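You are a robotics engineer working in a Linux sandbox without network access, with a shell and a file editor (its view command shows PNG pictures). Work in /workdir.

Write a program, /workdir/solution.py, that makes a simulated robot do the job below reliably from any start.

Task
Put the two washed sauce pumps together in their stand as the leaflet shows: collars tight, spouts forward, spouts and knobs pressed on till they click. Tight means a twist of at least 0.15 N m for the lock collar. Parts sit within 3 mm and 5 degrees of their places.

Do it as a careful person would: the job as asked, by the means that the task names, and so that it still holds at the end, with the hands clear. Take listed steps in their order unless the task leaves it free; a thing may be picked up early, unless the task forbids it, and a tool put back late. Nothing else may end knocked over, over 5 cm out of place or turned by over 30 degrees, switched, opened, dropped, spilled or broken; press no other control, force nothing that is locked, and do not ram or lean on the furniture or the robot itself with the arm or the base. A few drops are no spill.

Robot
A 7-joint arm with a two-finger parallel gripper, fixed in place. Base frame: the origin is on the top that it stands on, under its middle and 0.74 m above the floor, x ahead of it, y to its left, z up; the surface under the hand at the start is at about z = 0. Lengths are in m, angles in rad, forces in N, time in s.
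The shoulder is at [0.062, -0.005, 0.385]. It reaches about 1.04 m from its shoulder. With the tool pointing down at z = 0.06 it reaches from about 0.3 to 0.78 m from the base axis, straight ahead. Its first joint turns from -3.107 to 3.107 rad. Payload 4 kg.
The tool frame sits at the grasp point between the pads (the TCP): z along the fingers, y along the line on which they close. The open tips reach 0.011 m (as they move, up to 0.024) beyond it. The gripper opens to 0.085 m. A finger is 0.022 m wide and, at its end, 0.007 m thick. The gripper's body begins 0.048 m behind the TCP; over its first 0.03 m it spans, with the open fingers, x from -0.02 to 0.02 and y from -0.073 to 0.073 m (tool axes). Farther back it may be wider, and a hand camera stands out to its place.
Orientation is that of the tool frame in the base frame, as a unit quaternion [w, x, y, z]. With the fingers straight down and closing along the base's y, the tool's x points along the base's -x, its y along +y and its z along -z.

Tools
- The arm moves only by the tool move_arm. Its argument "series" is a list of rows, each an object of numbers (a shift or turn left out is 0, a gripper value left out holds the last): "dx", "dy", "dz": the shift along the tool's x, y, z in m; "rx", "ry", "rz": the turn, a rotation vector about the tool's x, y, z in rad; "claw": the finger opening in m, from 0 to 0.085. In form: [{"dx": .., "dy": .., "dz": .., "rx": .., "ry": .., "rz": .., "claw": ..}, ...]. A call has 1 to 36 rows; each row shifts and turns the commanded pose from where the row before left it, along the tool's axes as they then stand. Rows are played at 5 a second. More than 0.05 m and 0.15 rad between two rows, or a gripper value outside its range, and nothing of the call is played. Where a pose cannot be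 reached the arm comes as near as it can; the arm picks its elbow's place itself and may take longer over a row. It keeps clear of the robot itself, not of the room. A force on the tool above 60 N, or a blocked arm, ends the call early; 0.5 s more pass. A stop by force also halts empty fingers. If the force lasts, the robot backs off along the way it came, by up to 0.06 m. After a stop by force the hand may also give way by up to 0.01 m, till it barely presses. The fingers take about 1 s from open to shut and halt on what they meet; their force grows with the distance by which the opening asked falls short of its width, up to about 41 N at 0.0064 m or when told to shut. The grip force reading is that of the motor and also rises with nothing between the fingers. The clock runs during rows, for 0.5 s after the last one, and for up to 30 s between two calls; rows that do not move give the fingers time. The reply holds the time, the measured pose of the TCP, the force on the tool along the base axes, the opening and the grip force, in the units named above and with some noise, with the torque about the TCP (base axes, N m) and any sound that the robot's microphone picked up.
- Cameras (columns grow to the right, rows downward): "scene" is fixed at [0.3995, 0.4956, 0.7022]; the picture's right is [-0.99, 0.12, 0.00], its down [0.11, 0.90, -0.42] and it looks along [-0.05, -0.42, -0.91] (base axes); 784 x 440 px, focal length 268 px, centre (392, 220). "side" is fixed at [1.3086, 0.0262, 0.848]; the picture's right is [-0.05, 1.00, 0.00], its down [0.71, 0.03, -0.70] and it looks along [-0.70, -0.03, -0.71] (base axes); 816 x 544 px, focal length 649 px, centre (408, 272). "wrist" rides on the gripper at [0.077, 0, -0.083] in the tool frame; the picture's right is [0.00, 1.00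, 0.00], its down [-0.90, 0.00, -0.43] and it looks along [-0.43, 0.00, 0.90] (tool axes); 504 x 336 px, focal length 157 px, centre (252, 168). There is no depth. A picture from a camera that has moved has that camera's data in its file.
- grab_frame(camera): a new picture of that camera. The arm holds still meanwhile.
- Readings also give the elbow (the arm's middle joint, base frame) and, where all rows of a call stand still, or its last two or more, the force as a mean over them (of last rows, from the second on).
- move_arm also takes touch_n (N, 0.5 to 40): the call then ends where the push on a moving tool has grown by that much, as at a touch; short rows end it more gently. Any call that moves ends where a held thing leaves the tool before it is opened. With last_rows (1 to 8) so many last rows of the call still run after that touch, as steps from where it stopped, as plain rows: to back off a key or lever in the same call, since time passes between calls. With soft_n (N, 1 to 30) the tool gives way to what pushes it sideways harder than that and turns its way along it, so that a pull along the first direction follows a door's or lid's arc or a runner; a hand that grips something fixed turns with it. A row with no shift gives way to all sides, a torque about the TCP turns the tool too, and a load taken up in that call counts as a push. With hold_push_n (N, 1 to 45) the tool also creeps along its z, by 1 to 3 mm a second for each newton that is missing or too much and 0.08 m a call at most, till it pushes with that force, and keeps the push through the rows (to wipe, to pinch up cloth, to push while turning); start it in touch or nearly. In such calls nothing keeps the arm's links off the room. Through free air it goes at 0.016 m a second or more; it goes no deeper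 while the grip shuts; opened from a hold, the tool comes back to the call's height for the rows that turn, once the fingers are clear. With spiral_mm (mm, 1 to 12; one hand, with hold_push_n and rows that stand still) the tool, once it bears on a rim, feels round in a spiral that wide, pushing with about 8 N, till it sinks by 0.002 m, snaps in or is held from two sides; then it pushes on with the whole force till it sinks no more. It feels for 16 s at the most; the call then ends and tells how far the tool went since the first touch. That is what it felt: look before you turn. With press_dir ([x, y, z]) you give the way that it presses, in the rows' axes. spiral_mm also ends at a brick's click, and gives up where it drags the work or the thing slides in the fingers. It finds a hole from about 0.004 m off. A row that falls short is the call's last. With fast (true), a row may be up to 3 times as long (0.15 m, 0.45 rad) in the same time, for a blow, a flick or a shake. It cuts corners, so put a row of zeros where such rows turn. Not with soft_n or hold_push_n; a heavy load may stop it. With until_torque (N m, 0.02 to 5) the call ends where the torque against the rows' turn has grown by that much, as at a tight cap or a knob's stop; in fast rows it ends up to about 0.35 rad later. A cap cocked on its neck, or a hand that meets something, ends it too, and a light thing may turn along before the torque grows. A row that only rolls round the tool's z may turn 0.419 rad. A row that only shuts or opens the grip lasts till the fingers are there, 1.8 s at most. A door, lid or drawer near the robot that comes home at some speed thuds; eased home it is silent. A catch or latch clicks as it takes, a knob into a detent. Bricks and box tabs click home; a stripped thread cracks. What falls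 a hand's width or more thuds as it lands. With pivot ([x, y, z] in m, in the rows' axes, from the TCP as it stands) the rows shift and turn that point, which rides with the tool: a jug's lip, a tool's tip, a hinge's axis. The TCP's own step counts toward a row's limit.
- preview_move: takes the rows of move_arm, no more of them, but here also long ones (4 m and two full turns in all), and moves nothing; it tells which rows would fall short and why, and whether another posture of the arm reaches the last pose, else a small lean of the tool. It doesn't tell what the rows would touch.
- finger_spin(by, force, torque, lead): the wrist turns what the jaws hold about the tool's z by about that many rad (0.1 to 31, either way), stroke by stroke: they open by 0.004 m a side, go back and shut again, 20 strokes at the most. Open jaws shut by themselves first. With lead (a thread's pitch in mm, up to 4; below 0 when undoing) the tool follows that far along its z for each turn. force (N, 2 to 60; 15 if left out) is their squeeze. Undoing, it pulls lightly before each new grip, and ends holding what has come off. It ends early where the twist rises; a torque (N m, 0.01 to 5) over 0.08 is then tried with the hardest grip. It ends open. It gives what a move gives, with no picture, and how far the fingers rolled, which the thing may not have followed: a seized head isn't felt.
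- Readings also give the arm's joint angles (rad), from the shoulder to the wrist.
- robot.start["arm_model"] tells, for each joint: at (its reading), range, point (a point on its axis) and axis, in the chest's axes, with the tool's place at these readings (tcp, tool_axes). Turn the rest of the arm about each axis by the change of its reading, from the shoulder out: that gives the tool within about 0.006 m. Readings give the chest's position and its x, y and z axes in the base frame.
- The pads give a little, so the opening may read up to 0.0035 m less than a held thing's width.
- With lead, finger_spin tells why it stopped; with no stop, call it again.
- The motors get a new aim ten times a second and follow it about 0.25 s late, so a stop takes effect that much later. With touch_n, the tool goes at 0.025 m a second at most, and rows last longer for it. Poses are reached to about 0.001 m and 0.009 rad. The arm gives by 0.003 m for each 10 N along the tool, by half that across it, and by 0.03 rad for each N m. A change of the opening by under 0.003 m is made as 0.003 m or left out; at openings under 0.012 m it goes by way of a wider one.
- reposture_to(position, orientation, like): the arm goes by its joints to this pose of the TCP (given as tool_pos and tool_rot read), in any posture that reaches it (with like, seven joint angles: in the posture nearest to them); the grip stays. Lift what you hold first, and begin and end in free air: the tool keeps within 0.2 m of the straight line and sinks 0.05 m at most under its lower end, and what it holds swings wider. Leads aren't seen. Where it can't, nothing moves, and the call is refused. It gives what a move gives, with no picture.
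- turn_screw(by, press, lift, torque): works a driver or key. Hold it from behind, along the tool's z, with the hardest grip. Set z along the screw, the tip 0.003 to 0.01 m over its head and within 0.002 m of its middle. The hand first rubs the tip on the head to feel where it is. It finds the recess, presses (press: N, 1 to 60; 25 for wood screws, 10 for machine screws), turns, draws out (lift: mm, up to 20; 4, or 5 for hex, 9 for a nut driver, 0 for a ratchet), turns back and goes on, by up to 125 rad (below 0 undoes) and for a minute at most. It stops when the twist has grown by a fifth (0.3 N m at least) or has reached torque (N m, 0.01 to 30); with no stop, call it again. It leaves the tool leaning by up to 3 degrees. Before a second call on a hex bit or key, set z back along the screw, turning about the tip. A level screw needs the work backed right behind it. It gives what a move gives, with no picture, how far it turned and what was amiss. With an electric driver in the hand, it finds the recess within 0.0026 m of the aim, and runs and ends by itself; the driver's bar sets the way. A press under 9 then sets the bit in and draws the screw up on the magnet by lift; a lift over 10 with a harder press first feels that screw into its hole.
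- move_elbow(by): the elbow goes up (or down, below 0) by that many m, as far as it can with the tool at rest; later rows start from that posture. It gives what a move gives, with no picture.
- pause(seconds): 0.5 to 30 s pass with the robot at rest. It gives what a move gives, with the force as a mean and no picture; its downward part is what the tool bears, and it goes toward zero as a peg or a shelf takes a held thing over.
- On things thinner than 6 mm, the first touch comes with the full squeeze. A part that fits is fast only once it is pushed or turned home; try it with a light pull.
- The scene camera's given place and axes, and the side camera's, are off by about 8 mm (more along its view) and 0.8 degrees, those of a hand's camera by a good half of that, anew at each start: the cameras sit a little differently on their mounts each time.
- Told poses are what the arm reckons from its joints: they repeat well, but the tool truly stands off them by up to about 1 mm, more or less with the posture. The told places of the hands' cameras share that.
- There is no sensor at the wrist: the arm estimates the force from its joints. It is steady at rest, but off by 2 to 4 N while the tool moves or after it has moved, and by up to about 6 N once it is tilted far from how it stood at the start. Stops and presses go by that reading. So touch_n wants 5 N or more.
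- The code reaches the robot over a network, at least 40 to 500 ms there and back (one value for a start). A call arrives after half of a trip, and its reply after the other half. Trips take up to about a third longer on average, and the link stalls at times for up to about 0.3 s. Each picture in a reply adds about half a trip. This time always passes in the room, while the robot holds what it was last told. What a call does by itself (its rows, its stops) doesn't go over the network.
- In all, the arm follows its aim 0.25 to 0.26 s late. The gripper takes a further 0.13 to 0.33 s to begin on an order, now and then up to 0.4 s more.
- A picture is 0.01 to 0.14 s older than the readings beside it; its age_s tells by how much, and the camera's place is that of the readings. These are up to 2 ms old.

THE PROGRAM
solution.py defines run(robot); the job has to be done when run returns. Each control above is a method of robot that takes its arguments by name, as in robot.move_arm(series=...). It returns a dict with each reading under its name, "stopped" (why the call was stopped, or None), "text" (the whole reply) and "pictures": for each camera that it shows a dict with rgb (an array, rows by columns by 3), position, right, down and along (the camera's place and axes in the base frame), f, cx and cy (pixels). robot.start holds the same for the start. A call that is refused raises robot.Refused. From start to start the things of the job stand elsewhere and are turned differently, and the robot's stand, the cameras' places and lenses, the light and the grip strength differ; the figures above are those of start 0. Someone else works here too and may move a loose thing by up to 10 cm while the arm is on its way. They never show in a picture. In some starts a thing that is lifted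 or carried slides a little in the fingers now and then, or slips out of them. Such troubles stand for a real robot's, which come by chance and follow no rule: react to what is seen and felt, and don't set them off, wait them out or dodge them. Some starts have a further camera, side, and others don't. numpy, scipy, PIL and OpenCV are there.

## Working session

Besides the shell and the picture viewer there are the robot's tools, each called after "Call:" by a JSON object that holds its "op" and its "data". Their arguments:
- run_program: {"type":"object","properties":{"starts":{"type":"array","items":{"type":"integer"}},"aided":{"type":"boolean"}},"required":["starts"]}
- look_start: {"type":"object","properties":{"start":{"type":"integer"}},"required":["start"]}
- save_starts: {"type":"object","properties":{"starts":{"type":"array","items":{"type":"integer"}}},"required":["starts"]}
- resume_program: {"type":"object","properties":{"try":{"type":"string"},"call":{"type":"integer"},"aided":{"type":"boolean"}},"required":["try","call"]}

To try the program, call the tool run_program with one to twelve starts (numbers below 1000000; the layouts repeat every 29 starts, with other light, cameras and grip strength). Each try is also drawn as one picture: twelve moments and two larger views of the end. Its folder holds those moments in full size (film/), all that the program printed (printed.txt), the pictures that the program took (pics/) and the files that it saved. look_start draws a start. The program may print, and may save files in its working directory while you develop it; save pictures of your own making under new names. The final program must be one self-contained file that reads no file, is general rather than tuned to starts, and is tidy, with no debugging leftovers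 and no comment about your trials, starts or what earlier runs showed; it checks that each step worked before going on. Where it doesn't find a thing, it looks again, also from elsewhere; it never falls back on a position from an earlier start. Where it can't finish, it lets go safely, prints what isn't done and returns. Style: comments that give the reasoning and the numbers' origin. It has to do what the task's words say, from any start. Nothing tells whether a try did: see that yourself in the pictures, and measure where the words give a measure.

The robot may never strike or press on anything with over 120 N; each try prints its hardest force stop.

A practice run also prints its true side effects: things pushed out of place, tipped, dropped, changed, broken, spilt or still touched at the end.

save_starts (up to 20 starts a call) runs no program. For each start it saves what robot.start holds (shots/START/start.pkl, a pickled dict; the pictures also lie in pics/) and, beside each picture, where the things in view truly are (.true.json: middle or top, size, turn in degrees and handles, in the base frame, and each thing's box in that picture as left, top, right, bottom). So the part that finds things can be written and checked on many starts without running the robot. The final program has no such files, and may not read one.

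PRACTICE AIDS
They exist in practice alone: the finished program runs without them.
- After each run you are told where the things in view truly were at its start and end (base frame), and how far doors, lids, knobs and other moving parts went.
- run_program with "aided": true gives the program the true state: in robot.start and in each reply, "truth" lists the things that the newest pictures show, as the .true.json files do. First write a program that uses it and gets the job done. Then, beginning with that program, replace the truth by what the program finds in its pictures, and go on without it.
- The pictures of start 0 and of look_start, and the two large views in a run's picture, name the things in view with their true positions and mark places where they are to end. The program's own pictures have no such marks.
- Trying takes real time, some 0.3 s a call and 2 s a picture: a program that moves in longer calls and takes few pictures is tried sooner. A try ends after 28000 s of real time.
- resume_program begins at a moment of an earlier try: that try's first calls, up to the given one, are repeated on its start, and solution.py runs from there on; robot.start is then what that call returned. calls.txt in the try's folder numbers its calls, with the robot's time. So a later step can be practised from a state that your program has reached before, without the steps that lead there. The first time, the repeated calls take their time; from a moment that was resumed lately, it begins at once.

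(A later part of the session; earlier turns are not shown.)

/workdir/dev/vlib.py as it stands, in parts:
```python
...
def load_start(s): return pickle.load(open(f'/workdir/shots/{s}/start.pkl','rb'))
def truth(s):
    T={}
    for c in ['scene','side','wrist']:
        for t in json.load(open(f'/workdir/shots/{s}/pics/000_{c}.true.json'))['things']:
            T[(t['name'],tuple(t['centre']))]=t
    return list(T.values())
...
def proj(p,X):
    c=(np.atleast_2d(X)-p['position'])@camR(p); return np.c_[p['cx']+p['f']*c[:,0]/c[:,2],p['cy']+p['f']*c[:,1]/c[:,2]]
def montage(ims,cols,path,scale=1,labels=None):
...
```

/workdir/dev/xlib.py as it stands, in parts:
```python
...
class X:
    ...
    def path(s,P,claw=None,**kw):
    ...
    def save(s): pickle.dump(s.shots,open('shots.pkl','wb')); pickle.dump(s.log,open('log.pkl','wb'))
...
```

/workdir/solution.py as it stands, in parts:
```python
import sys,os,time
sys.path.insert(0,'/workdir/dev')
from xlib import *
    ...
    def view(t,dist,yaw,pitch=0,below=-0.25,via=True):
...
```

View /tmp/a.jpg

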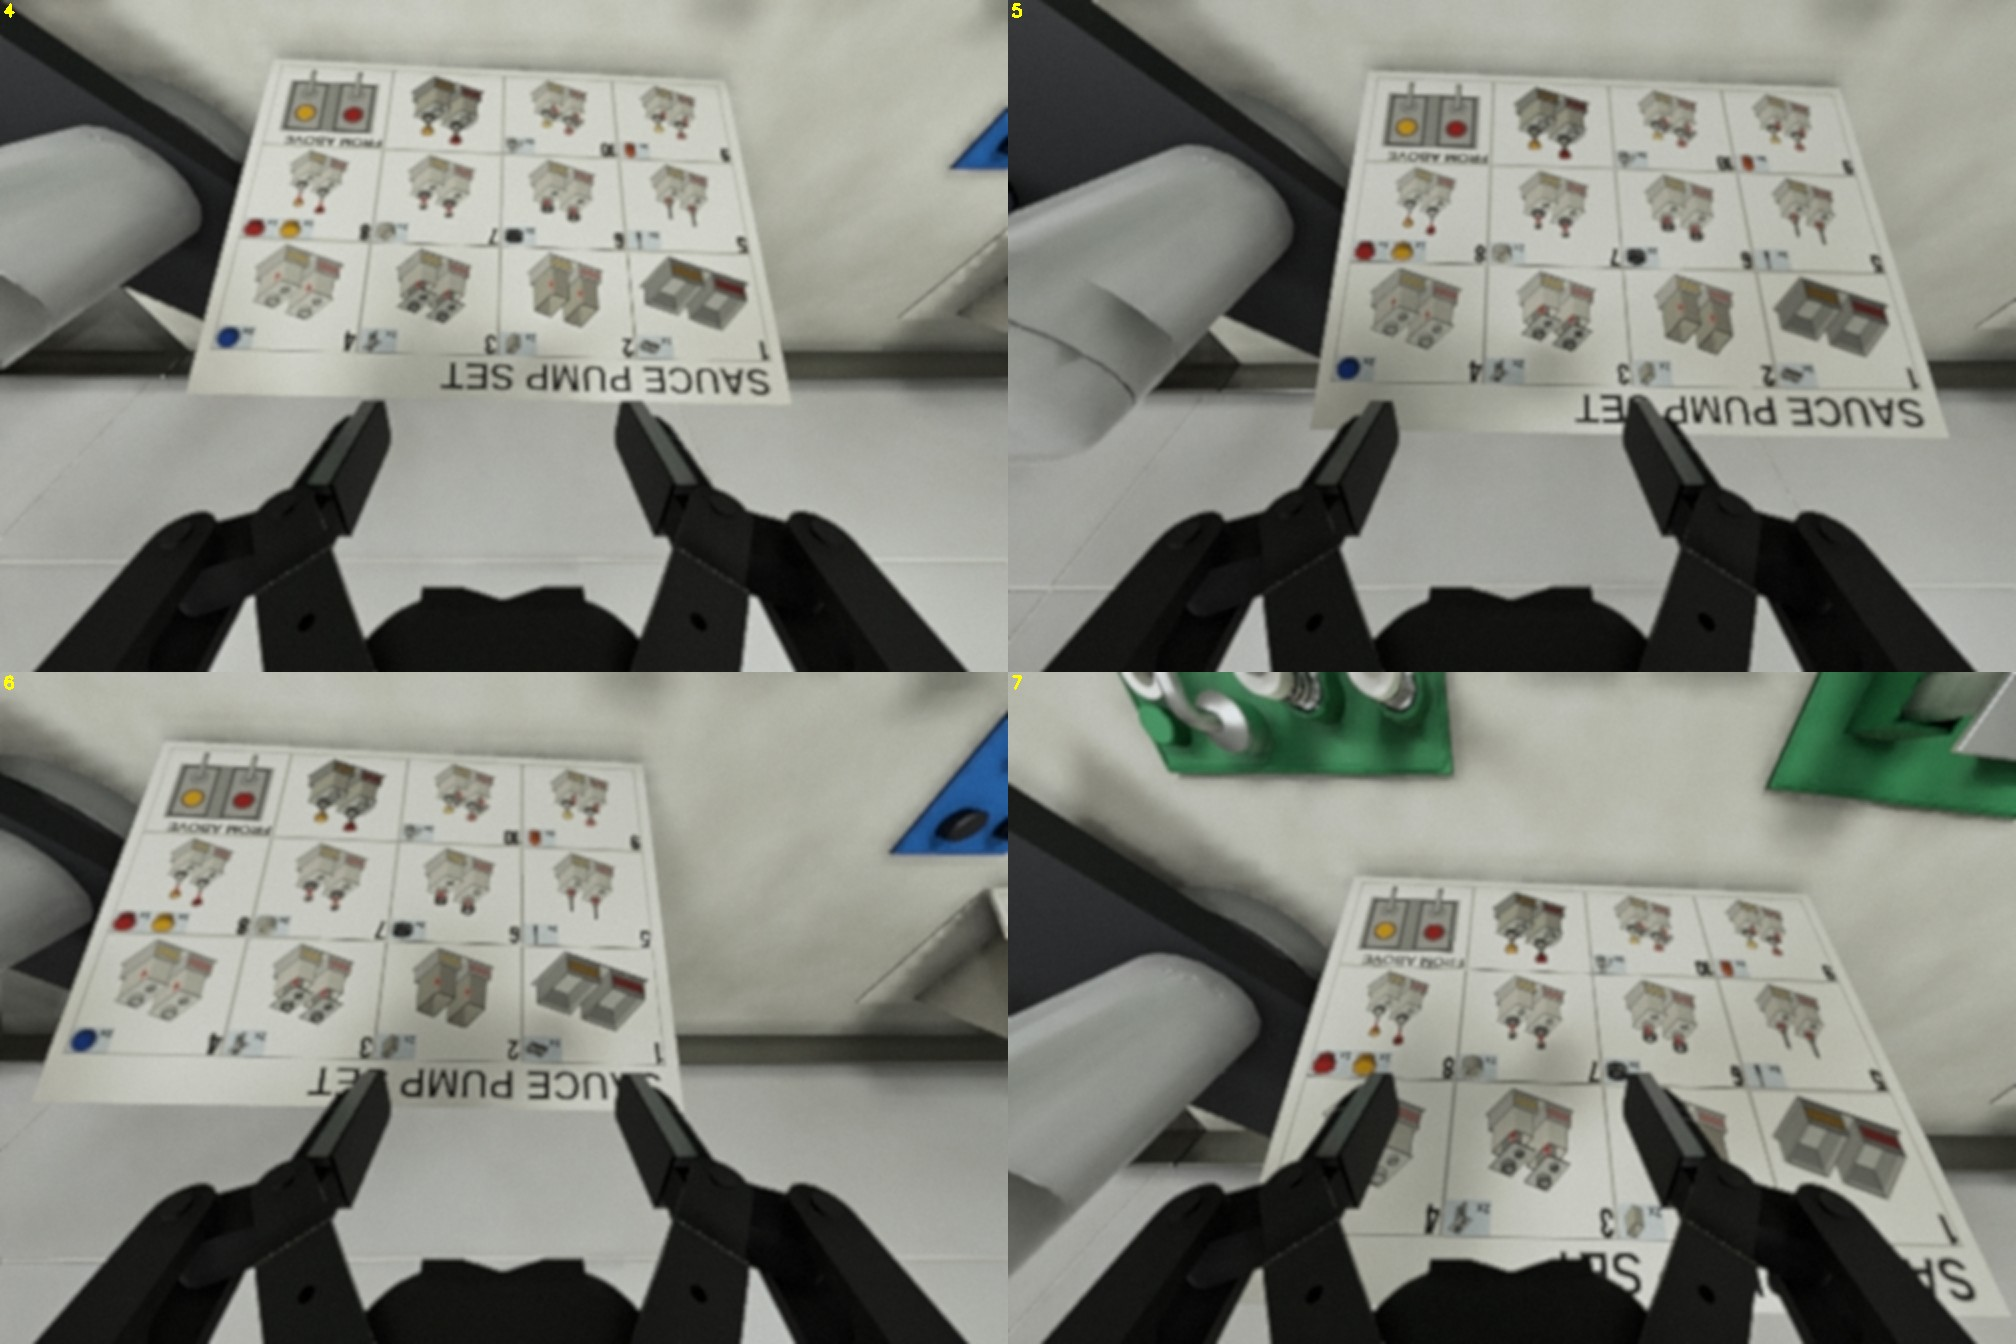

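View /tmp/b.jpg

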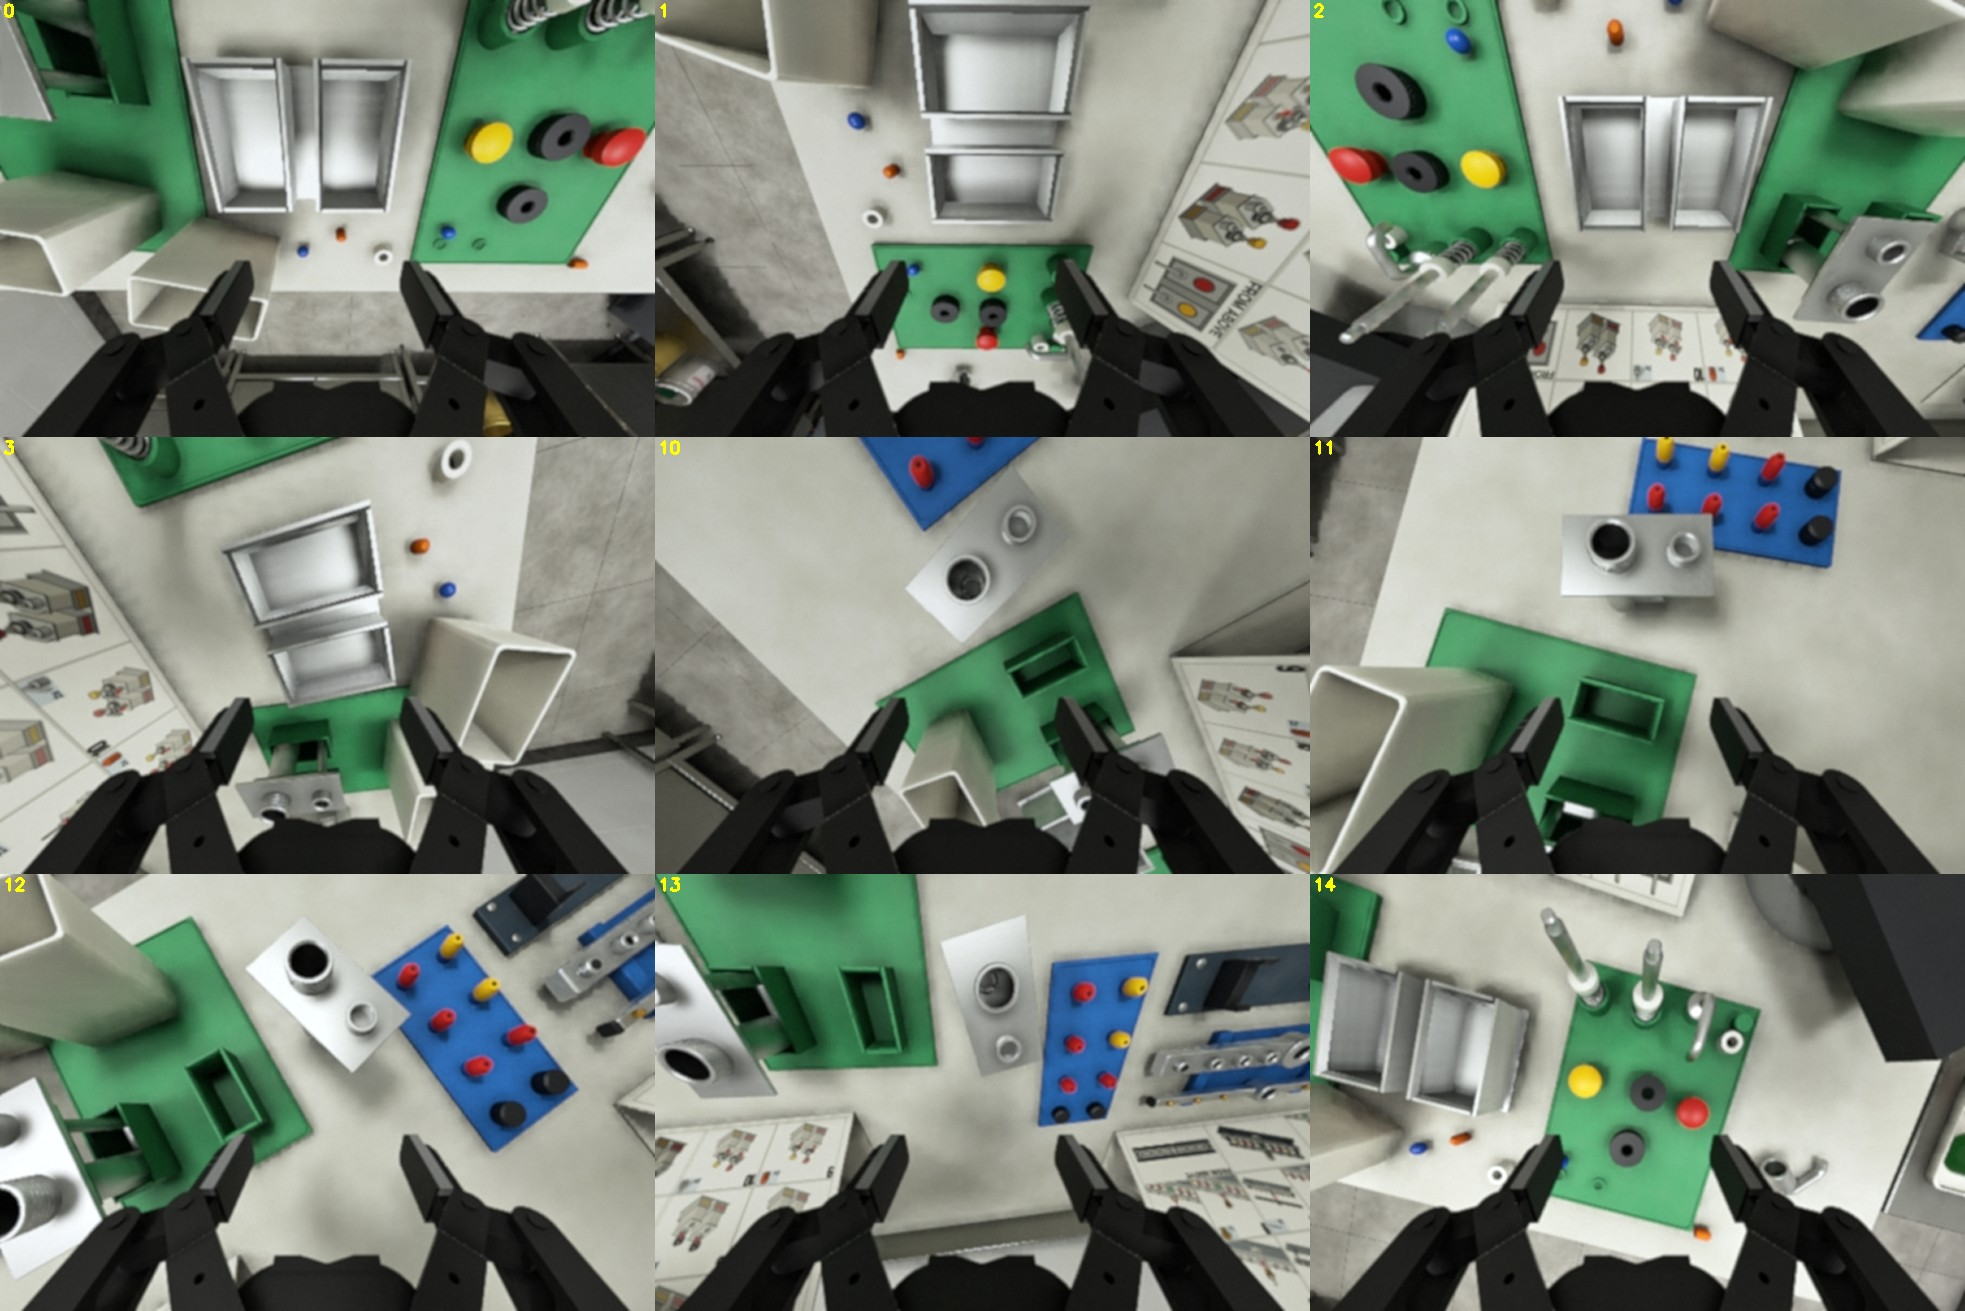

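View /tmp/c.jpg

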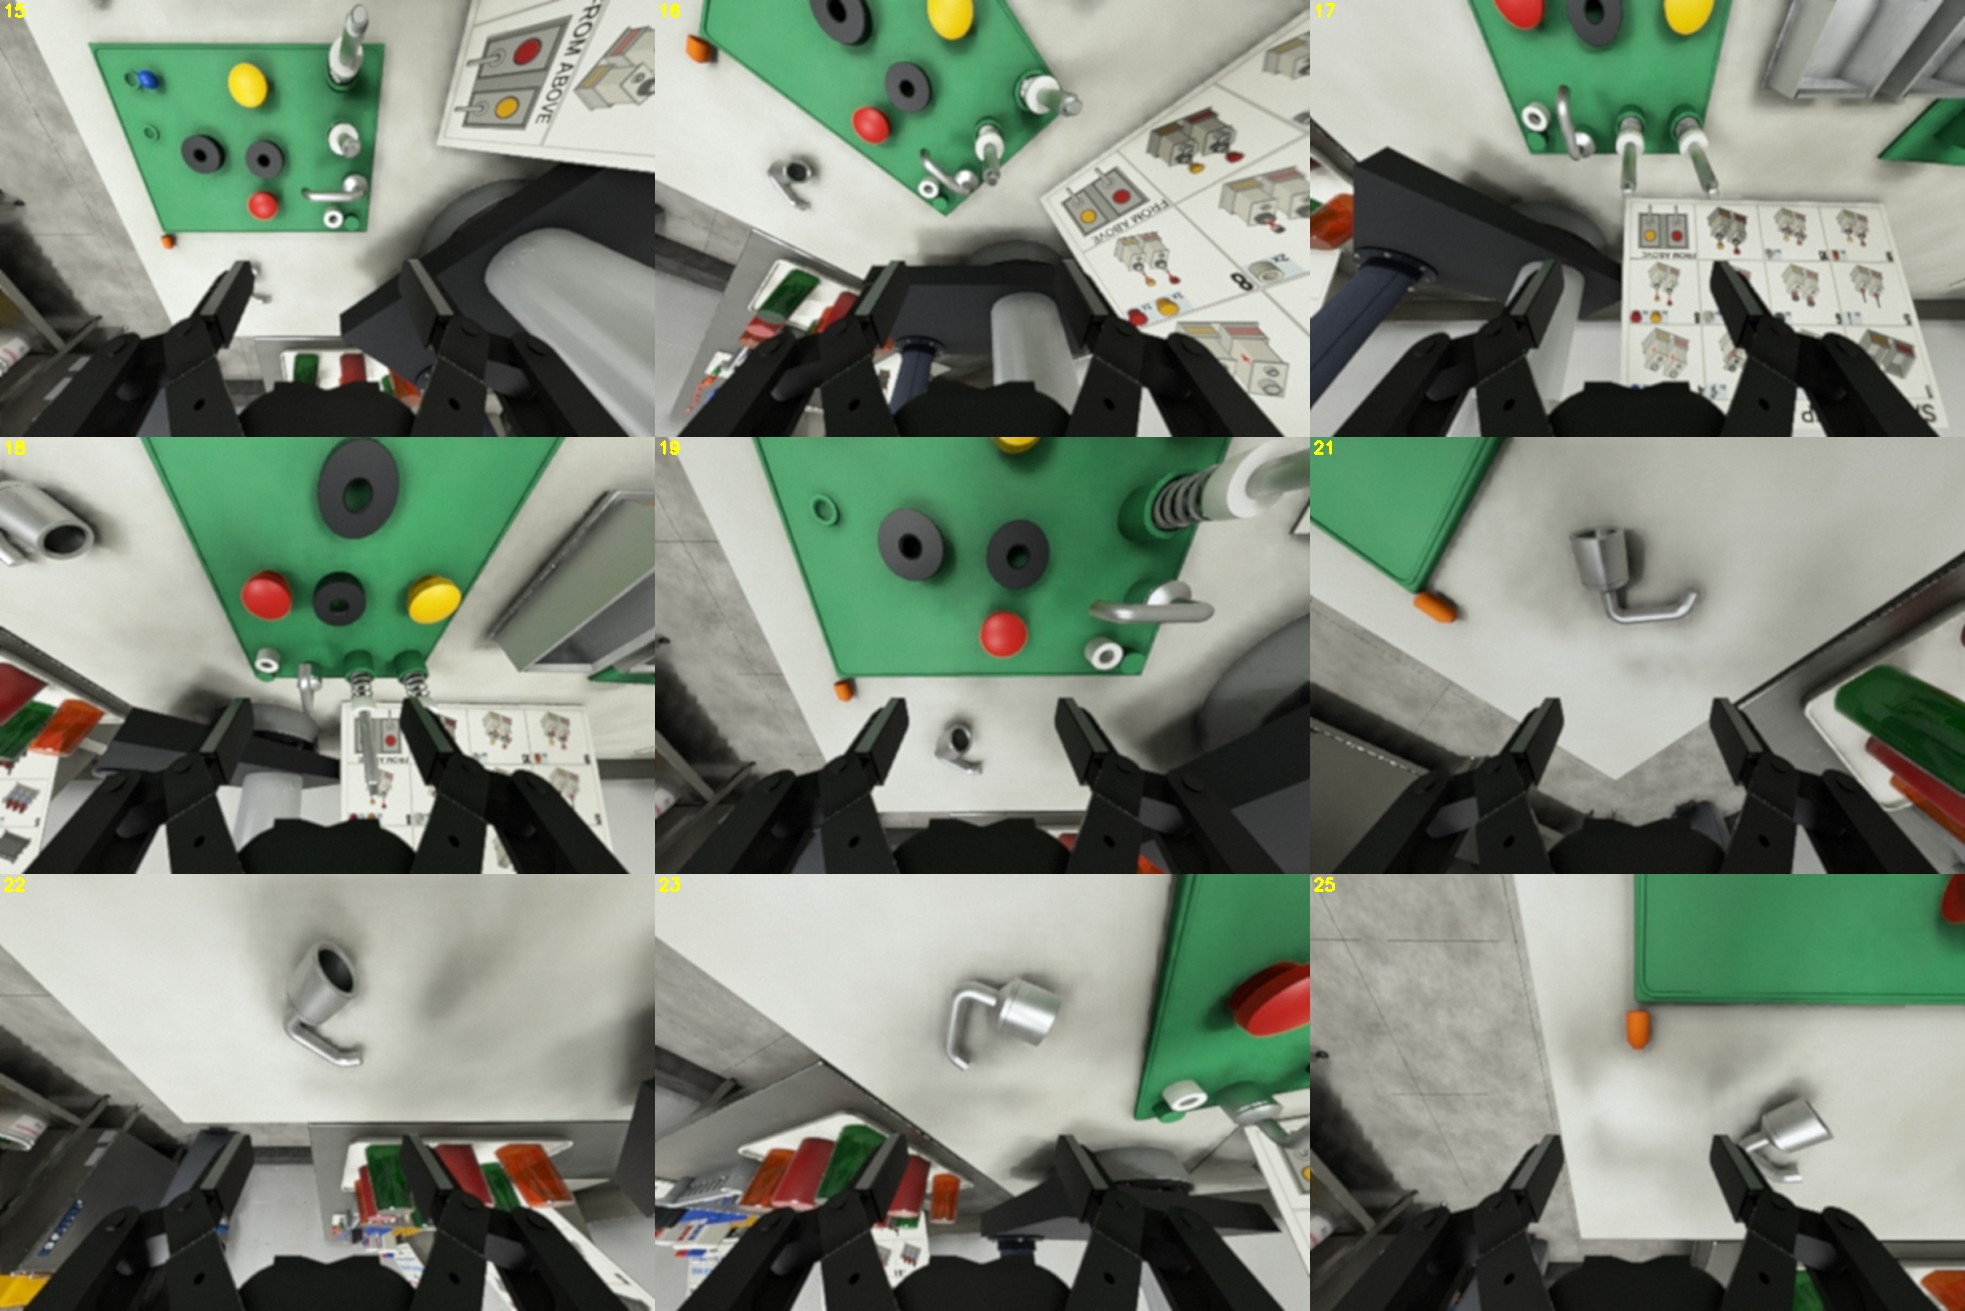

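```bash
cd /workdir; python3 - <<'EOF'
import sys; sys.path.insert(0,'dev')
from vlib import *
C=[]
def crop(p,X,r,out=400):
    u,v=proj(p,X)[0]; d=np.linalg.norm(np.array(X)-p['position']); h=r*p['f']/d
    M=np.array([[out/(2*h),0,-(u-h)*out/(2*h)],[0,out/(2*h),-(v-h)*out/(2*h)]])
    return cv2.warpAffine(p['rgb'],M,(out,out),flags=cv2.INTER_CUBIC)
for s in (15,21,16,12,28):
    t=[t for t in truth(s) if t['name']=='pump cover' and t['tilt']>30][0]
    C.append(crop(load_start(s)['pictures']['side'],t['centre'],0.09))
p=load_start(2)['pictures']['side']
for t in truth(2):
    if t['name']=='pump cover' and t['centre'][2]<0.06: C.append(crop(p,t['centre'],0.085))
C.append(crop(p,[0.31,-0.23,0.07],0.09))
C.append(crop(p,[0.42,-0.12,0.02],0.09))
montage(C,4,'/tmp/a.jpg')
from collections import Counter
for n in ('portion ring','outlet valve','valve ball','lock collar','pump plunger'):
    print(n,Counter((t['tilt'],t['centre'][2]) for s in range(29) for t in truth(s) if t['name']==n))
for s in range(29):
    print(s,[(t['centre'],t['yaw'],t['tilt']) for t in truth(s) if t['name']=='pump cover' and t['tilt']>0],end=';')
print(Counter(t['tilt'] for s in range(29) for t in truth(s) if t['name']=='sauce jar'))
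EOF
```

```text
portion ring Counter({(0, 0.008): 47, (0, 0.016): 5, (28, 0.012): 2, (90, 0.012): 2, (34, 0.013): 1, (31, 0.013): 1})
outlet valve Counter({(0, 0.011): 42, (0, 0.019): 8, (90, 0.007): 8})
valve ball Counter({(0, 0.009): 48, (0, 0.017): 8, (128, 0.009): 1})
lock collar Counter({(0, 0.017): 58})
pump plunger Counter({(0, 0.077): 58})
0 [];1 [];2 [];3 [([0.731, -0.428, 0.029], 124.0, 79)];4 [];5 [];6 [];7 [];8 [([0.083, -0.208, 0.025], 8.0, 81)];9 [];10 [];11 [];12 [([0.596, -0.427, 0.025], -148.0, 81)];13 [];14 [([0.174, -0.771, 0.029], 79.0, 78)];15 [([0.814, -0.386, 0.029], 134.0, 76)];16 [([0.679, -0.449, 0.025], 78.0, 81)];17 [];18 [];19 [];20 [];21 [([0.656, -0.414, 0.028], -86.0, 78)];22 [];23 [([-0.068, -0.281, 0.061], 101.0, 11)];24 [([0.747, -0.412, 0.029], 110.0, 79)];25 [([0.77, -0.269, 0.059], -133.0, 7)];26 [];27 [];28 [([0.802, -0.386, 0.029], 126.0, 73)];Counter({0: 41, 6: 4, 7: 3, 8: 3, 5: 3, 10: 1, 13: 1, 9: 1, 11: 1})
```

View /tmp/a.jpg

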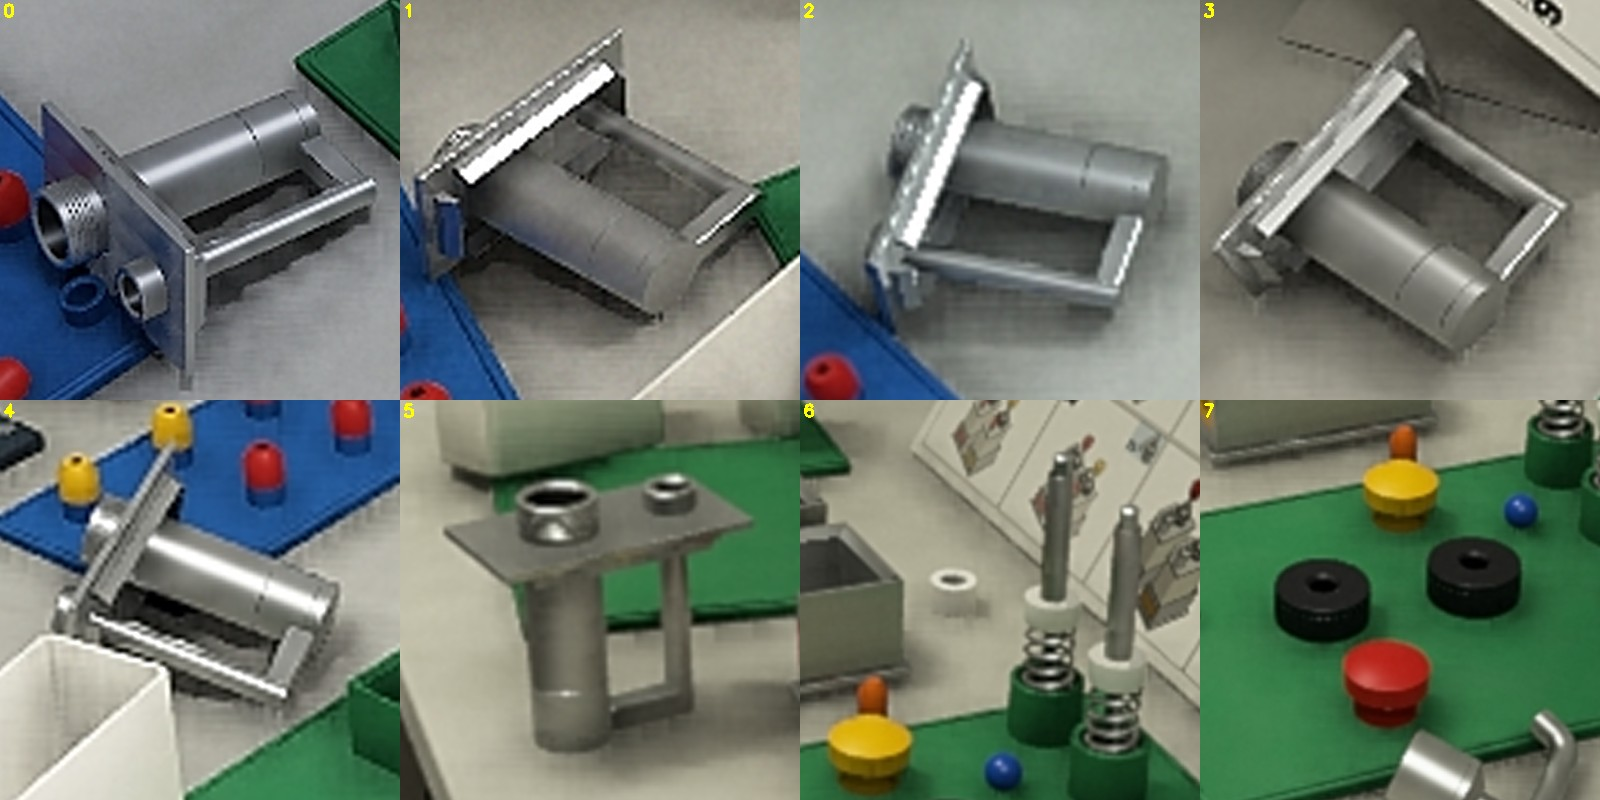

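```bash
mkdir -p /workdir/src; cd /workdir
cat > src/a_base.py <<'EOF'
import numpy as np
import cv2
from scipy import ndimage
from scipy.spatial.transform import Rotation

MM = 0.001
DEG = np.pi / 180
EX, EY, EZ = np.eye(3)


# ---------------------------------------------------------------------------
# Rigid motions. A pose is a 4 x 4 matrix, in metres.
# ---------------------------------------------------------------------------

def norm(v):
    return np.linalg.norm(v, axis=-1)


def unit(v):
    v = np.asarray(v, float)
    return v / np.maximum(norm(v), 1e-12)[..., None]


def rot(v):
    return cv2.Rodrigues(np.asarray(v, float))[0]


def rotvec(R):
    return Rotation.from_matrix(R).as_rotvec()


def pose(p=(0, 0, 0), R=None):
    T = np.eye(4)
    T[:3, 3] = p
    if R is not None:
        T[:3, :3] = R
    return T


def turn(axis, angle):
    return pose(R=rot(np.asarray(axis) * angle))


def flat(x, y, z=0.0, yaw=0.0):
    """An upright pose."""
    return pose((x, y, z), rot(EZ * yaw))


def up(h):
    return pose((0, 0, h))


def inv(T):
    return pose(-T[:3, :3].T @ T[:3, 3], T[:3, :3].T)


def apply(T, P):
    return np.asarray(P) @ T[:3, :3].T + T[:3, 3]


def yaw_of(T):
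    return np.arctan2(T[1, 0] - T[0, 1], T[0, 0] + T[1, 1])


def tilt_of(T):
    return np.arccos(np.clip(T[2, 2], -1, 1))


def wrap(a):
    return (a + np.pi) % (2 * np.pi) - np.pi


def between(a, b):
    """The shortest rotation that takes the direction a to b."""
    axis = np.cross(a, b)
    return rot(unit(axis) * np.arctan2(norm(axis), np.dot(a, b)))


def gap(A, B):
    """Distance and angle between two poses."""
    return norm(A[:3, 3] - B[:3, 3]), norm(rotvec(A[:3, :3].T @ B[:3, :3]))


def blend(A, B, s):
    step = rotvec(A[:3, :3].T @ B[:3, :3]) * s
    return pose(A[:3, 3] + s * (B[:3, 3] - A[:3, 3]), A[:3, :3] @ rot(step))


def across(axis):
    """Two unit vectors square to an axis and to each other."""
    u = unit(np.cross(axis, EX if abs(axis[0]) < 0.9 else EY))
    return u, np.cross(axis, u)
EOF
cat > src/b_shape.py <<'EOF'


# ---------------------------------------------------------------------------
# Shapes: the edges that a camera sees, and the solids that hide or block.
# ---------------------------------------------------------------------------

class Shape:
    """A rigid thing made of boxes and rods. It is described in mm and kept in m.

    An edge sample has a point, a tangent, and a shade: a direction in which the
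    picture gets brighter across the edge, or zero where that can't be told.
    """

    def __init__(self, step=3.0):
        self.step = step
        self.fixed = np.zeros((0, 9))
        self.rounds = np.zeros((0, 9))
        self.boxes = np.zeros((0, 6))
        self.rods = np.zeros((0, 7))

    def _spread(self, length):
        n = max(2, round(length / self.step))
        return ((np.arange(n) + 0.5) / n)[:, None]

    def _add(self, P, T, shade):
        rows = np.hstack(np.broadcast_arrays(P * MM, T, np.asarray(shade, float)))
        self.fixed = np.vstack([self.fixed, rows])

    def line(self, a, b, shade=(0, 0, 0)):
        a, b = np.array(a, float), np.array(b, float)
        self._add(a + self._spread(norm(b - a)) * (b - a), unit(b - a), shade)

    def frame(self, x0, x1, y0, y1, z, shade=0, corner=0):
        """A level rectangle; shade 1 is brighter outside, -1 brighter inside."""
        for x, side in ((x0, -1), (x1, 1)):
            self.line((x, y0 + corner, z), (x, y1 - corner, z), shade * side * EX)
        for y, side in ((y0, -1), (y1, 1)):
            self.line((x0 + corner, y, z), (x1 - corner, y, z), shade * side * EY)

    def circle(self, centre, r, shade=0):
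        """A level circle; shade as for a frame."""
        a = 2 * np.pi * self._spread(max(2 * np.pi * r, 16 * self.step))
        out = np.cos(a) * EX + np.sin(a) * EY
        self._add(np.array(centre) + r * out, np.cross(EZ, out), shade * out)

    def outline(self, a, b, r, r2=None):
        """The two flanks of a rod or cone, which depend on the point of view."""
        a, b = np.array(a, float), np.array(b, float)
        s = self._spread(norm(b - a))
        r2 = r if r2 is None else r2
        rows = np.broadcast_arrays((a + s * (b - a)) * MM, unit(b - a))
        rest = np.broadcast_arrays((r + s * (r2 - r)) * MM, (r2 - r) / norm(b - a), 0.0)
        self.rounds = np.vstack([self.rounds, np.hstack([*rows, *rest])])

    def sphere(self, centre, r):
        a = np.pi * (np.arange(12) + 0.5) / 12
        rows = [[*np.array(centre) * MM, 0, 0, 0, r * MM, t, 1] for t in a]
        self.rounds = np.vstack([self.rounds, rows])

    def box(self, x0, x1, y0, y1, z0, z1):
        self.boxes = np.vstack([self.boxes, np.array([x0, y0, z0, x1, y1, z1]) * MM])

    def rod(self, a, b, r):
        self.rods = np.vstack([self.rods, np.array([*a, *b, r]) * MM])

    def drum(self, x, r, z0, z1, ends=(True, True)):
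        """An upright cylinder with its edges."""
        self.rod((x, 0, z0), (x, 0, z1), r)
        self.outline((x, 0, z0), (x, 0, z1), r)
        for z, seen in zip((z0, z1), ends):
            if seen:
                self.circle((x, 0, z), r)

    def edges(self, eye):
        """Points, tangents and shades of all edges for an eye in the shape's frame."""
        if not len(self.rounds):
            return self.fixed[:, :3], self.fixed[:, 3:6], self.fixed[:, 6:]
        C, A = self.rounds[:, :3], self.rounds[:, 3:6]
        r, slope, ball = self.rounds[:, 6], self.rounds[:, 7], self.rounds[:, 8] > 0
        sight = eye - C
        high = np.sum(sight * A, 1)
        toward = sight - high[:, None] * A
        far = np.maximum(norm(toward), 1e-6)
        toward = toward / far[:, None]
        side = np.cross(A, toward)
        lean = np.where(ball, r / far, (r + slope * high) / far)
        if ball.any():
            u, v = across(toward[ball][0])
            side[ball] = np.outer(np.cos(slope[ball]), u) + np.outer(np.sin(slope[ball]), v)
        # An eye within the cone sees no flank; the samples then sink into the solid.
        r = np.where(np.abs(lean) < 1, r, 0)[:, None]
        lean = np.clip(lean, -1, 1)[:, None]
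        P, T = [self.fixed[:, :3]], [self.fixed[:, 3:6]]
        for sign in (1, -1):
            out = lean * toward + sign * np.sqrt(1 - lean ** 2) * side
            P.append(C + r * out)
            T.append(np.where(ball[:, None], np.cross(toward, side), A + slope[:, None] * out))
        return np.vstack(P), np.vstack(T), np.vstack([self.fixed[:, 6:], np.zeros((2 * len(C), 3))])

    def hides(self, P, eye, grow=-0.3 * MM):
        """Whether a solid lies between each point and the eye (all in the shape's frame)."""
        D = eye - P
        hidden = np.zeros(len(P), bool)
        if len(self.boxes):
            rate = 1 / np.where(np.abs(D) < 1e-9, 1e-9, D)[:, None]
            t0 = (self.boxes[:, :3] - grow - P[:, None]) * rate
            t1 = (self.boxes[:, 3:] + grow - P[:, None]) * rate
            enter = np.maximum(np.minimum(t0, t1).max(2), 0)
            hidden |= (enter < np.minimum(np.maximum(t0, t1).min(2), 1)).any(1)
        if len(self.rods):
            start, span = self.rods[:, :3], self.rods[:, 3:6] - self.rods[:, :3]
            axis, offset = unit(span), P[:, None] - start
            h, dh = np.sum(offset * axis, 2), D @ axis.T
            dh = np.where(np.abs(dh) < 1e-9, 1e-9, dh)
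            a = np.maximum(np.sum(D * D, 1)[:, None] - dh * dh, 1e-12)
            b = np.sum(offset * D[:, None], 2) - h * dh
            c = np.sum(offset * offset, 2) - h * h - (self.rods[:, 6] + grow) ** 2
            root = np.sqrt(np.maximum(b * b - a * c, 0))
            t0, t1 = (-grow - h) / dh, (norm(span) + grow - h) / dh
            enter = np.maximum(np.maximum((-b - root) / a, np.minimum(t0, t1)), 0)
            hidden |= (enter < np.minimum(np.minimum((root - b) / a, np.maximum(t0, t1)), 1)).any(1)
        return hidden

    def distance(self, P):
        """Signed distance of points (in the shape's frame) from the solids."""
        d = np.full(len(P), np.inf)
        for box in self.boxes:
            q = np.maximum(box[:3] - P, P - box[3:])
            d = np.minimum(d, norm(np.maximum(q, 0)) + np.minimum(q.max(1), 0))
        for rod in self.rods:
            span, offset = rod[3:6] - rod[:3], P - rod[:3]
            h = offset @ unit(span)
            wide = np.sqrt(np.maximum(np.sum(offset * offset, 1) - h * h, 0)) - rod[6]
            long = np.maximum(-h, h - norm(span))
            outside = np.hypot(np.maximum(wide, 0), np.maximum(long, 0))
            d = np.minimum(d, outside + np.minimum(np.maximum(wide, long), 0))
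        return d
EOF
cat > dev/meas.py <<'EOF'
"""dev: joint fit of camera offset, poses and shape parameters"""
import sys,pickle; sys.path.insert(0,'/workdir/dev')
exec(open('/workdir/src/a_base.py').read()); exec(open('/workdir/src/b_shape.py').read())
from vlib import montage,truth,load_start
class V:
    def __init__(s,pic,mount,wrist=True):
        s.rgb=pic['rgb']; s.f=pic['f']; s.c=np.array([pic['cx'],pic['cy']])-0.5
        R=np.array([pic['right'],pic['down'],pic['along']]).T; U,_,W=np.linalg.svd(R)
        s.told=pose(pic['position'],U@W); s.mount=mount
        s.im=cv2.GaussianBlur(s.rgb.astype(np.float32),(0,0),0.6)
        s.free=np.ones(s.rgb.shape[:2],bool)
        if wrist:
            m=(s.im.max(2)<60); m[:190]=0; s.free=~ndimage.binary_dilation(m,iterations=6); s.free[260:]=0
    def T(s,m=None):
        m=s.mount if m is None else m
        return s.told@pose(m[:3],rot(m[3:]))
    def proj(s,P,m=None):
        C=apply(inv(s.T(m)),P); return s.c+s.f*C[:,:2]/np.maximum(C[:,2:],1e-3)
def samples(v,sh,T,m=None):
    eye=apply(inv(T),v.T(m)[:3,3]); P,Tn,S=sh.edges(eye); return P,Tn,S,eye
def measure(v,sh,T,r):
    P,Tn,S,eye=samples(v,sh,T); W=apply(T,P); u=v.proj(W); t=v.proj(W+1e-4*Tn@T[:3,:3].T)-u; n=unit(t)[:,::-1]*[1,-1]
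    pol=np.sign(np.sum((v.proj(W+1e-4*S@T[:3,:3].T)-u)*n,1))
    h,w=v.free.shape; ok=(u[:,0]>4)&(u[:,0]<w-5)&(u[:,1]>4)&(u[:,1]<h-5)&~sh.hides(P,eye)&(W[:,2]>-0.001)
    i=np.flatnonzero(ok); i=i[v.free[u[i,1].astype(int),u[i,0].astype(int)]]
    if len(i)<3: return None
    k=np.arange(-r-1,r+1.01,0.5); G=(u[i,None]+k[None,:,None]*n[i,None]).astype(np.float32)
    I=cv2.remap(v.im,G[...,0],G[...,1],cv2.INTER_CUBIC); g=I[:,2:]-I[:,:-2]; m=norm(g); k=k[1:-1]
    m=np.where(pol[i,None]*g.sum(2)<0,0,m)
    pk=(m[:,1:-1]>=m[:,:-2])&(m[:,1:-1]>m[:,2:]); sc=pk*np.sqrt(m[:,1:-1])*np.exp(-0.5*(k[1:-1]/(0.7*r))**2)
    j=sc.argmax(1)+1; a=np.arange(len(i)); m0,m1,m2=m[a,j-1],m[a,j],m[a,j+1]
    off=k[j]+0.25*(m0-m2)/np.minimum(m0-2*m1+m2,-1e-6); good=(sc.max(1)>0)&(m1>6)
    return i[good],(u[i]+off[:,None]*n[i])[good],n[i][good],(m1/(m1+15))[good]
class Obj:
    def __init__(s,name,make,par,T,free=(0,1,5),views=None,fit=()):
        s.name,s.make,s.par,s.T,s.free,s.views,s.fit=name,make,par,T,list(free),views,list(fit)
def moved(T,d): return pose(T[:3,3]+d[:3],rot(d[3:])@T[:3,:3])
def joint(views,objs,mount,radii=(6,4,3,2,2,1.5,1.5),cam=True,verbose=True):
    for r in radii:
        cols={}; 
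        if cam:
            for k in range(6): cols[('cam',k)]=len(cols)
        for o in objs:
            for k in o.free: cols[(id(o),k)]=len(cols)
            for k in o.fit: cols.setdefault((id(o.par),k),len(cols))
        H=np.zeros((len(cols),)*2); b=np.zeros(len(cols))
        for o in objs:
            sh=o.make(**o.par); shs={}
            for k in o.fit:
                for e in (0.02,-0.02):
                    s2=o.make(**{**o.par,k:o.par[k]+e})
                    if len(s2.fixed)==len(sh.fixed) and len(s2.rounds)==len(sh.rounds): shs[k]=(s2,e); break
            o.res=[]
            for vi in (o.views if o.views is not None else range(len(views))):
                v=views[vi]; M=measure(v,sh,o.T,r)
                if M is None or len(M[0])<5: continue
                i,q,n,w=M
                f=lambda s_,T,m: np.sum((v.proj(apply(T,samples(v,s_,T,m)[0][i]),m)-q)*n,1)
                e0=f(sh,o.T,v.mount); J=np.zeros((len(i),len(cols))); E=np.eye(6)*1e-5
                if cam and v.mount is mount:
                    for k in range(6): J[:,cols[('cam',k)]]=(f(sh,o.T,mount+E[k])-e0)/1e-5
                for k in o.free: J[:,cols[(id(o),k)]]=(f(sh,moved(o.T,E[k]),v.mount)-e0)/1e-5
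                for k,(s2,e) in shs.items(): J[:,cols[(id(o.par),k)]]=(f(s2,o.T,v.mount)-e0)/e*1000
                w=w/(1+(e0/(0.35*r))**2); H+=J.T@(J*w[:,None]); b+=J.T@(w*e0); o.res.append((vi,np.median(np.abs(e0))))
        d=-np.linalg.solve(H+np.eye(len(cols))*30,b)
        if cam: mount+=d[:6]
        done=set()
        for o in objs:
            x=np.zeros(6)
            for k in o.free: x[k]=d[cols[(id(o),k)]]
            o.T=moved(o.T,x)
            for k in o.fit:
                if (id(o.par),k) not in done: o.par[k]+=d[cols[(id(o.par),k)]]*1000; done.add((id(o.par),k))
    if verbose:
        print('mount',np.round(mount[:3]*1000,2),np.round(mount[3:]/DEG,2))
        for o in objs: print(o.name,np.round(o.T[:3,3]*1000,1),'yaw %.1f tilt %.1f'%(yaw_of(o.T)/DEG,tilt_of(o.T)/DEG),{k:round(float(o.par[k]),2) for k in o.fit},'res %.2f'%np.mean([x[1] for x in o.res]))
def overlay(v,objs,X=None,rad=0.08,out=480,dots=True):
    if X is None: s=out/v.rgb.shape[0]; o0=np.zeros(2); size=(int(v.rgb.shape[1]*s),out)
    else:
        u=v.proj(np.array([X]))[0]; h=rad*v.f/max(apply(inv(v.T()),X)[2],0.02); s=out/(2*h); o0=u-h; size=(out,out)
    im=cv2.warpAffine(v.rgb,np.array([[s,0,-o0[0]*s],[0,s,-o0[1]*s]]),size,flags=cv2.INTER_CUBIC)
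    for o in objs if dots else []:
        sh=o.make(**o.par); P,_,_,eye=samples(v,sh,o.T); u=(v.proj(apply(o.T,P[~sh.hides(P,eye)]))-o0)*s
        for p in u[(np.abs(u)<5000).all(1)]: cv2.circle(im,(int(p[0]*16),int(p[1]*16)),16,(255,0,255),-1,cv2.LINE_AA,4)
    return im
def ortho(v,T,z,x0,x1,y0,y1,res):
    x,y=np.meshgrid(np.arange(x0,x1,res),np.arange(y1,y0,-res)); u=v.proj(apply(T,np.c_[x.ravel(),y.ravel(),x.ravel()*0+z])).astype(np.float32)
    return cv2.remap(v.rgb,u[:,0].reshape(x.shape),u[:,1].reshape(x.shape),cv2.INTER_CUBIC)
def shots(run,mount): 
    S=pickle.load(open(f'/workdir/runs/{run}/shots.pkl','rb'))
    return [V(list(s['pictures'].values())[0],mount if 'wrist' in s['pictures'] else np.zeros(6),'wrist' in s['pictures']) for s in S],S
EOF
cat > /tmp/m1.py <<'EOF'
exec(open('/workdir/dev/meas.py').read())
mount=np.zeros(6); views,S=shots('005_start4',mount)
def collar(r,h,ri):
    s=Shape(); s.drum(0,r,0,h); s.circle((0,0,h),ri); return s
def ball(r):
    s=Shape(); s.sphere((0,0,0),r); return s
def ring(r,h,ri):
    s=Shape(1.5); s.drum(0,r,0,h); s.circle((0,0,h),ri,1); return s
pc=dict(r=21.5,h=18,ri=7); pb=dict(r=8.5); pr=dict(r=12,h=16,ri=6)
O=[Obj('collar',collar,pc,flat(.384,.182,.008),(0,1),[0,1,2,14,15,16,17,18,19,20],('r','ri')),Obj('collar',collar,pc,flat(.329,.135,.008),(0,1),[0,1,2,14,15,16,17,18,19,20],('r','ri')),
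 Obj('ball',ball,pb,flat(.463,.156,.0165),(0,1),[0,1,2,15],('r',)),Obj('ball',ball,pb,flat(.617,.053,.0085),(0,1),[0,1,3,14],('r',)),
 Obj('ring',ring,pr,flat(.544,.132,0),(0,1),[0,1,3,14],('r','ri')),Obj('ring',ring,pr,flat(.216,.132,0.008),(0,1),[14,15,16,17,18,19,23],('r','ri'))]
for o in O: o.f2,o.fit,o.fr,o.free=o.fit,[],o.free,[]
joint(views,O,mount,(8,6,5,4,3,2,2))
for o in O: o.fit,o.free=o.f2,o.fr
joint(views,O,mount,(3,2,2,1.5,1.5))
np.save('/tmp/mount4.npy',mount)
W=flat(0.5,0,0,45*DEG)
ims=[ortho(views[15],W,0.008,-0.16,0.16,0.05,0.37,0.0006),ortho(views[0],W,0.045,-0.12,0.12,-0.12,0.12,0.00045),ortho(views[12],W,0.008,-0.16,0.16,-0.40,-0.08,0.0006)]
montage(ims,3,'/tmp/a.jpg')
EOF
python3 /tmp/m1.py
```

```text
mount [ 0.59 -1.16 -0.43] [-0.09  0.29 -0.37]
collar [384. 182.   8.] yaw 0.0 tilt 0.0 {} res 0.54
collar [329. 135.   8.] yaw 0.0 tilt 0.0 {} res 0.64
ball [463.  156.   16.5] yaw 0.0 tilt 0.0 {} res 0.79
ball [617.   53.    8.5] yaw 0.0 tilt 0.0 {} res 0.74
ring [544. 132.   0.] yaw 0.0 tilt 0.0 {} res 0.75
ring [216. 132.   8.] yaw 0.0 tilt 0.0 {} res 0.66
mount [-0.1  -1.45 -0.55] [-0.09  0.22 -0.08]
collar [385.3 182.3   8. ] yaw 0.0 tilt 0.0 {'r': 21.3, 'ri': 7.24} res 0.38
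collar [330.3 135.8   8. ] yaw 0.0 tilt 0.0 {'r': 21.3, 'ri': 7.24} res 0.34
ball [464.6 157.2  16.5] yaw 0.0 tilt 0.0 {'r': 7.83} res 0.32
ball [618.3  53.1   8.5] yaw 0.0 tilt 0.0 {'r': 7.83} res 0.18
ring [545.7 132.1   0. ] yaw 0.0 tilt 0.0 {'r': 12.3, 'ri': 5.82} res 0.30
ring [217.8 132.6   8. ] yaw 0.0 tilt 0.0 {'r': 12.3, 'ri': 5.82} res 0.27
```

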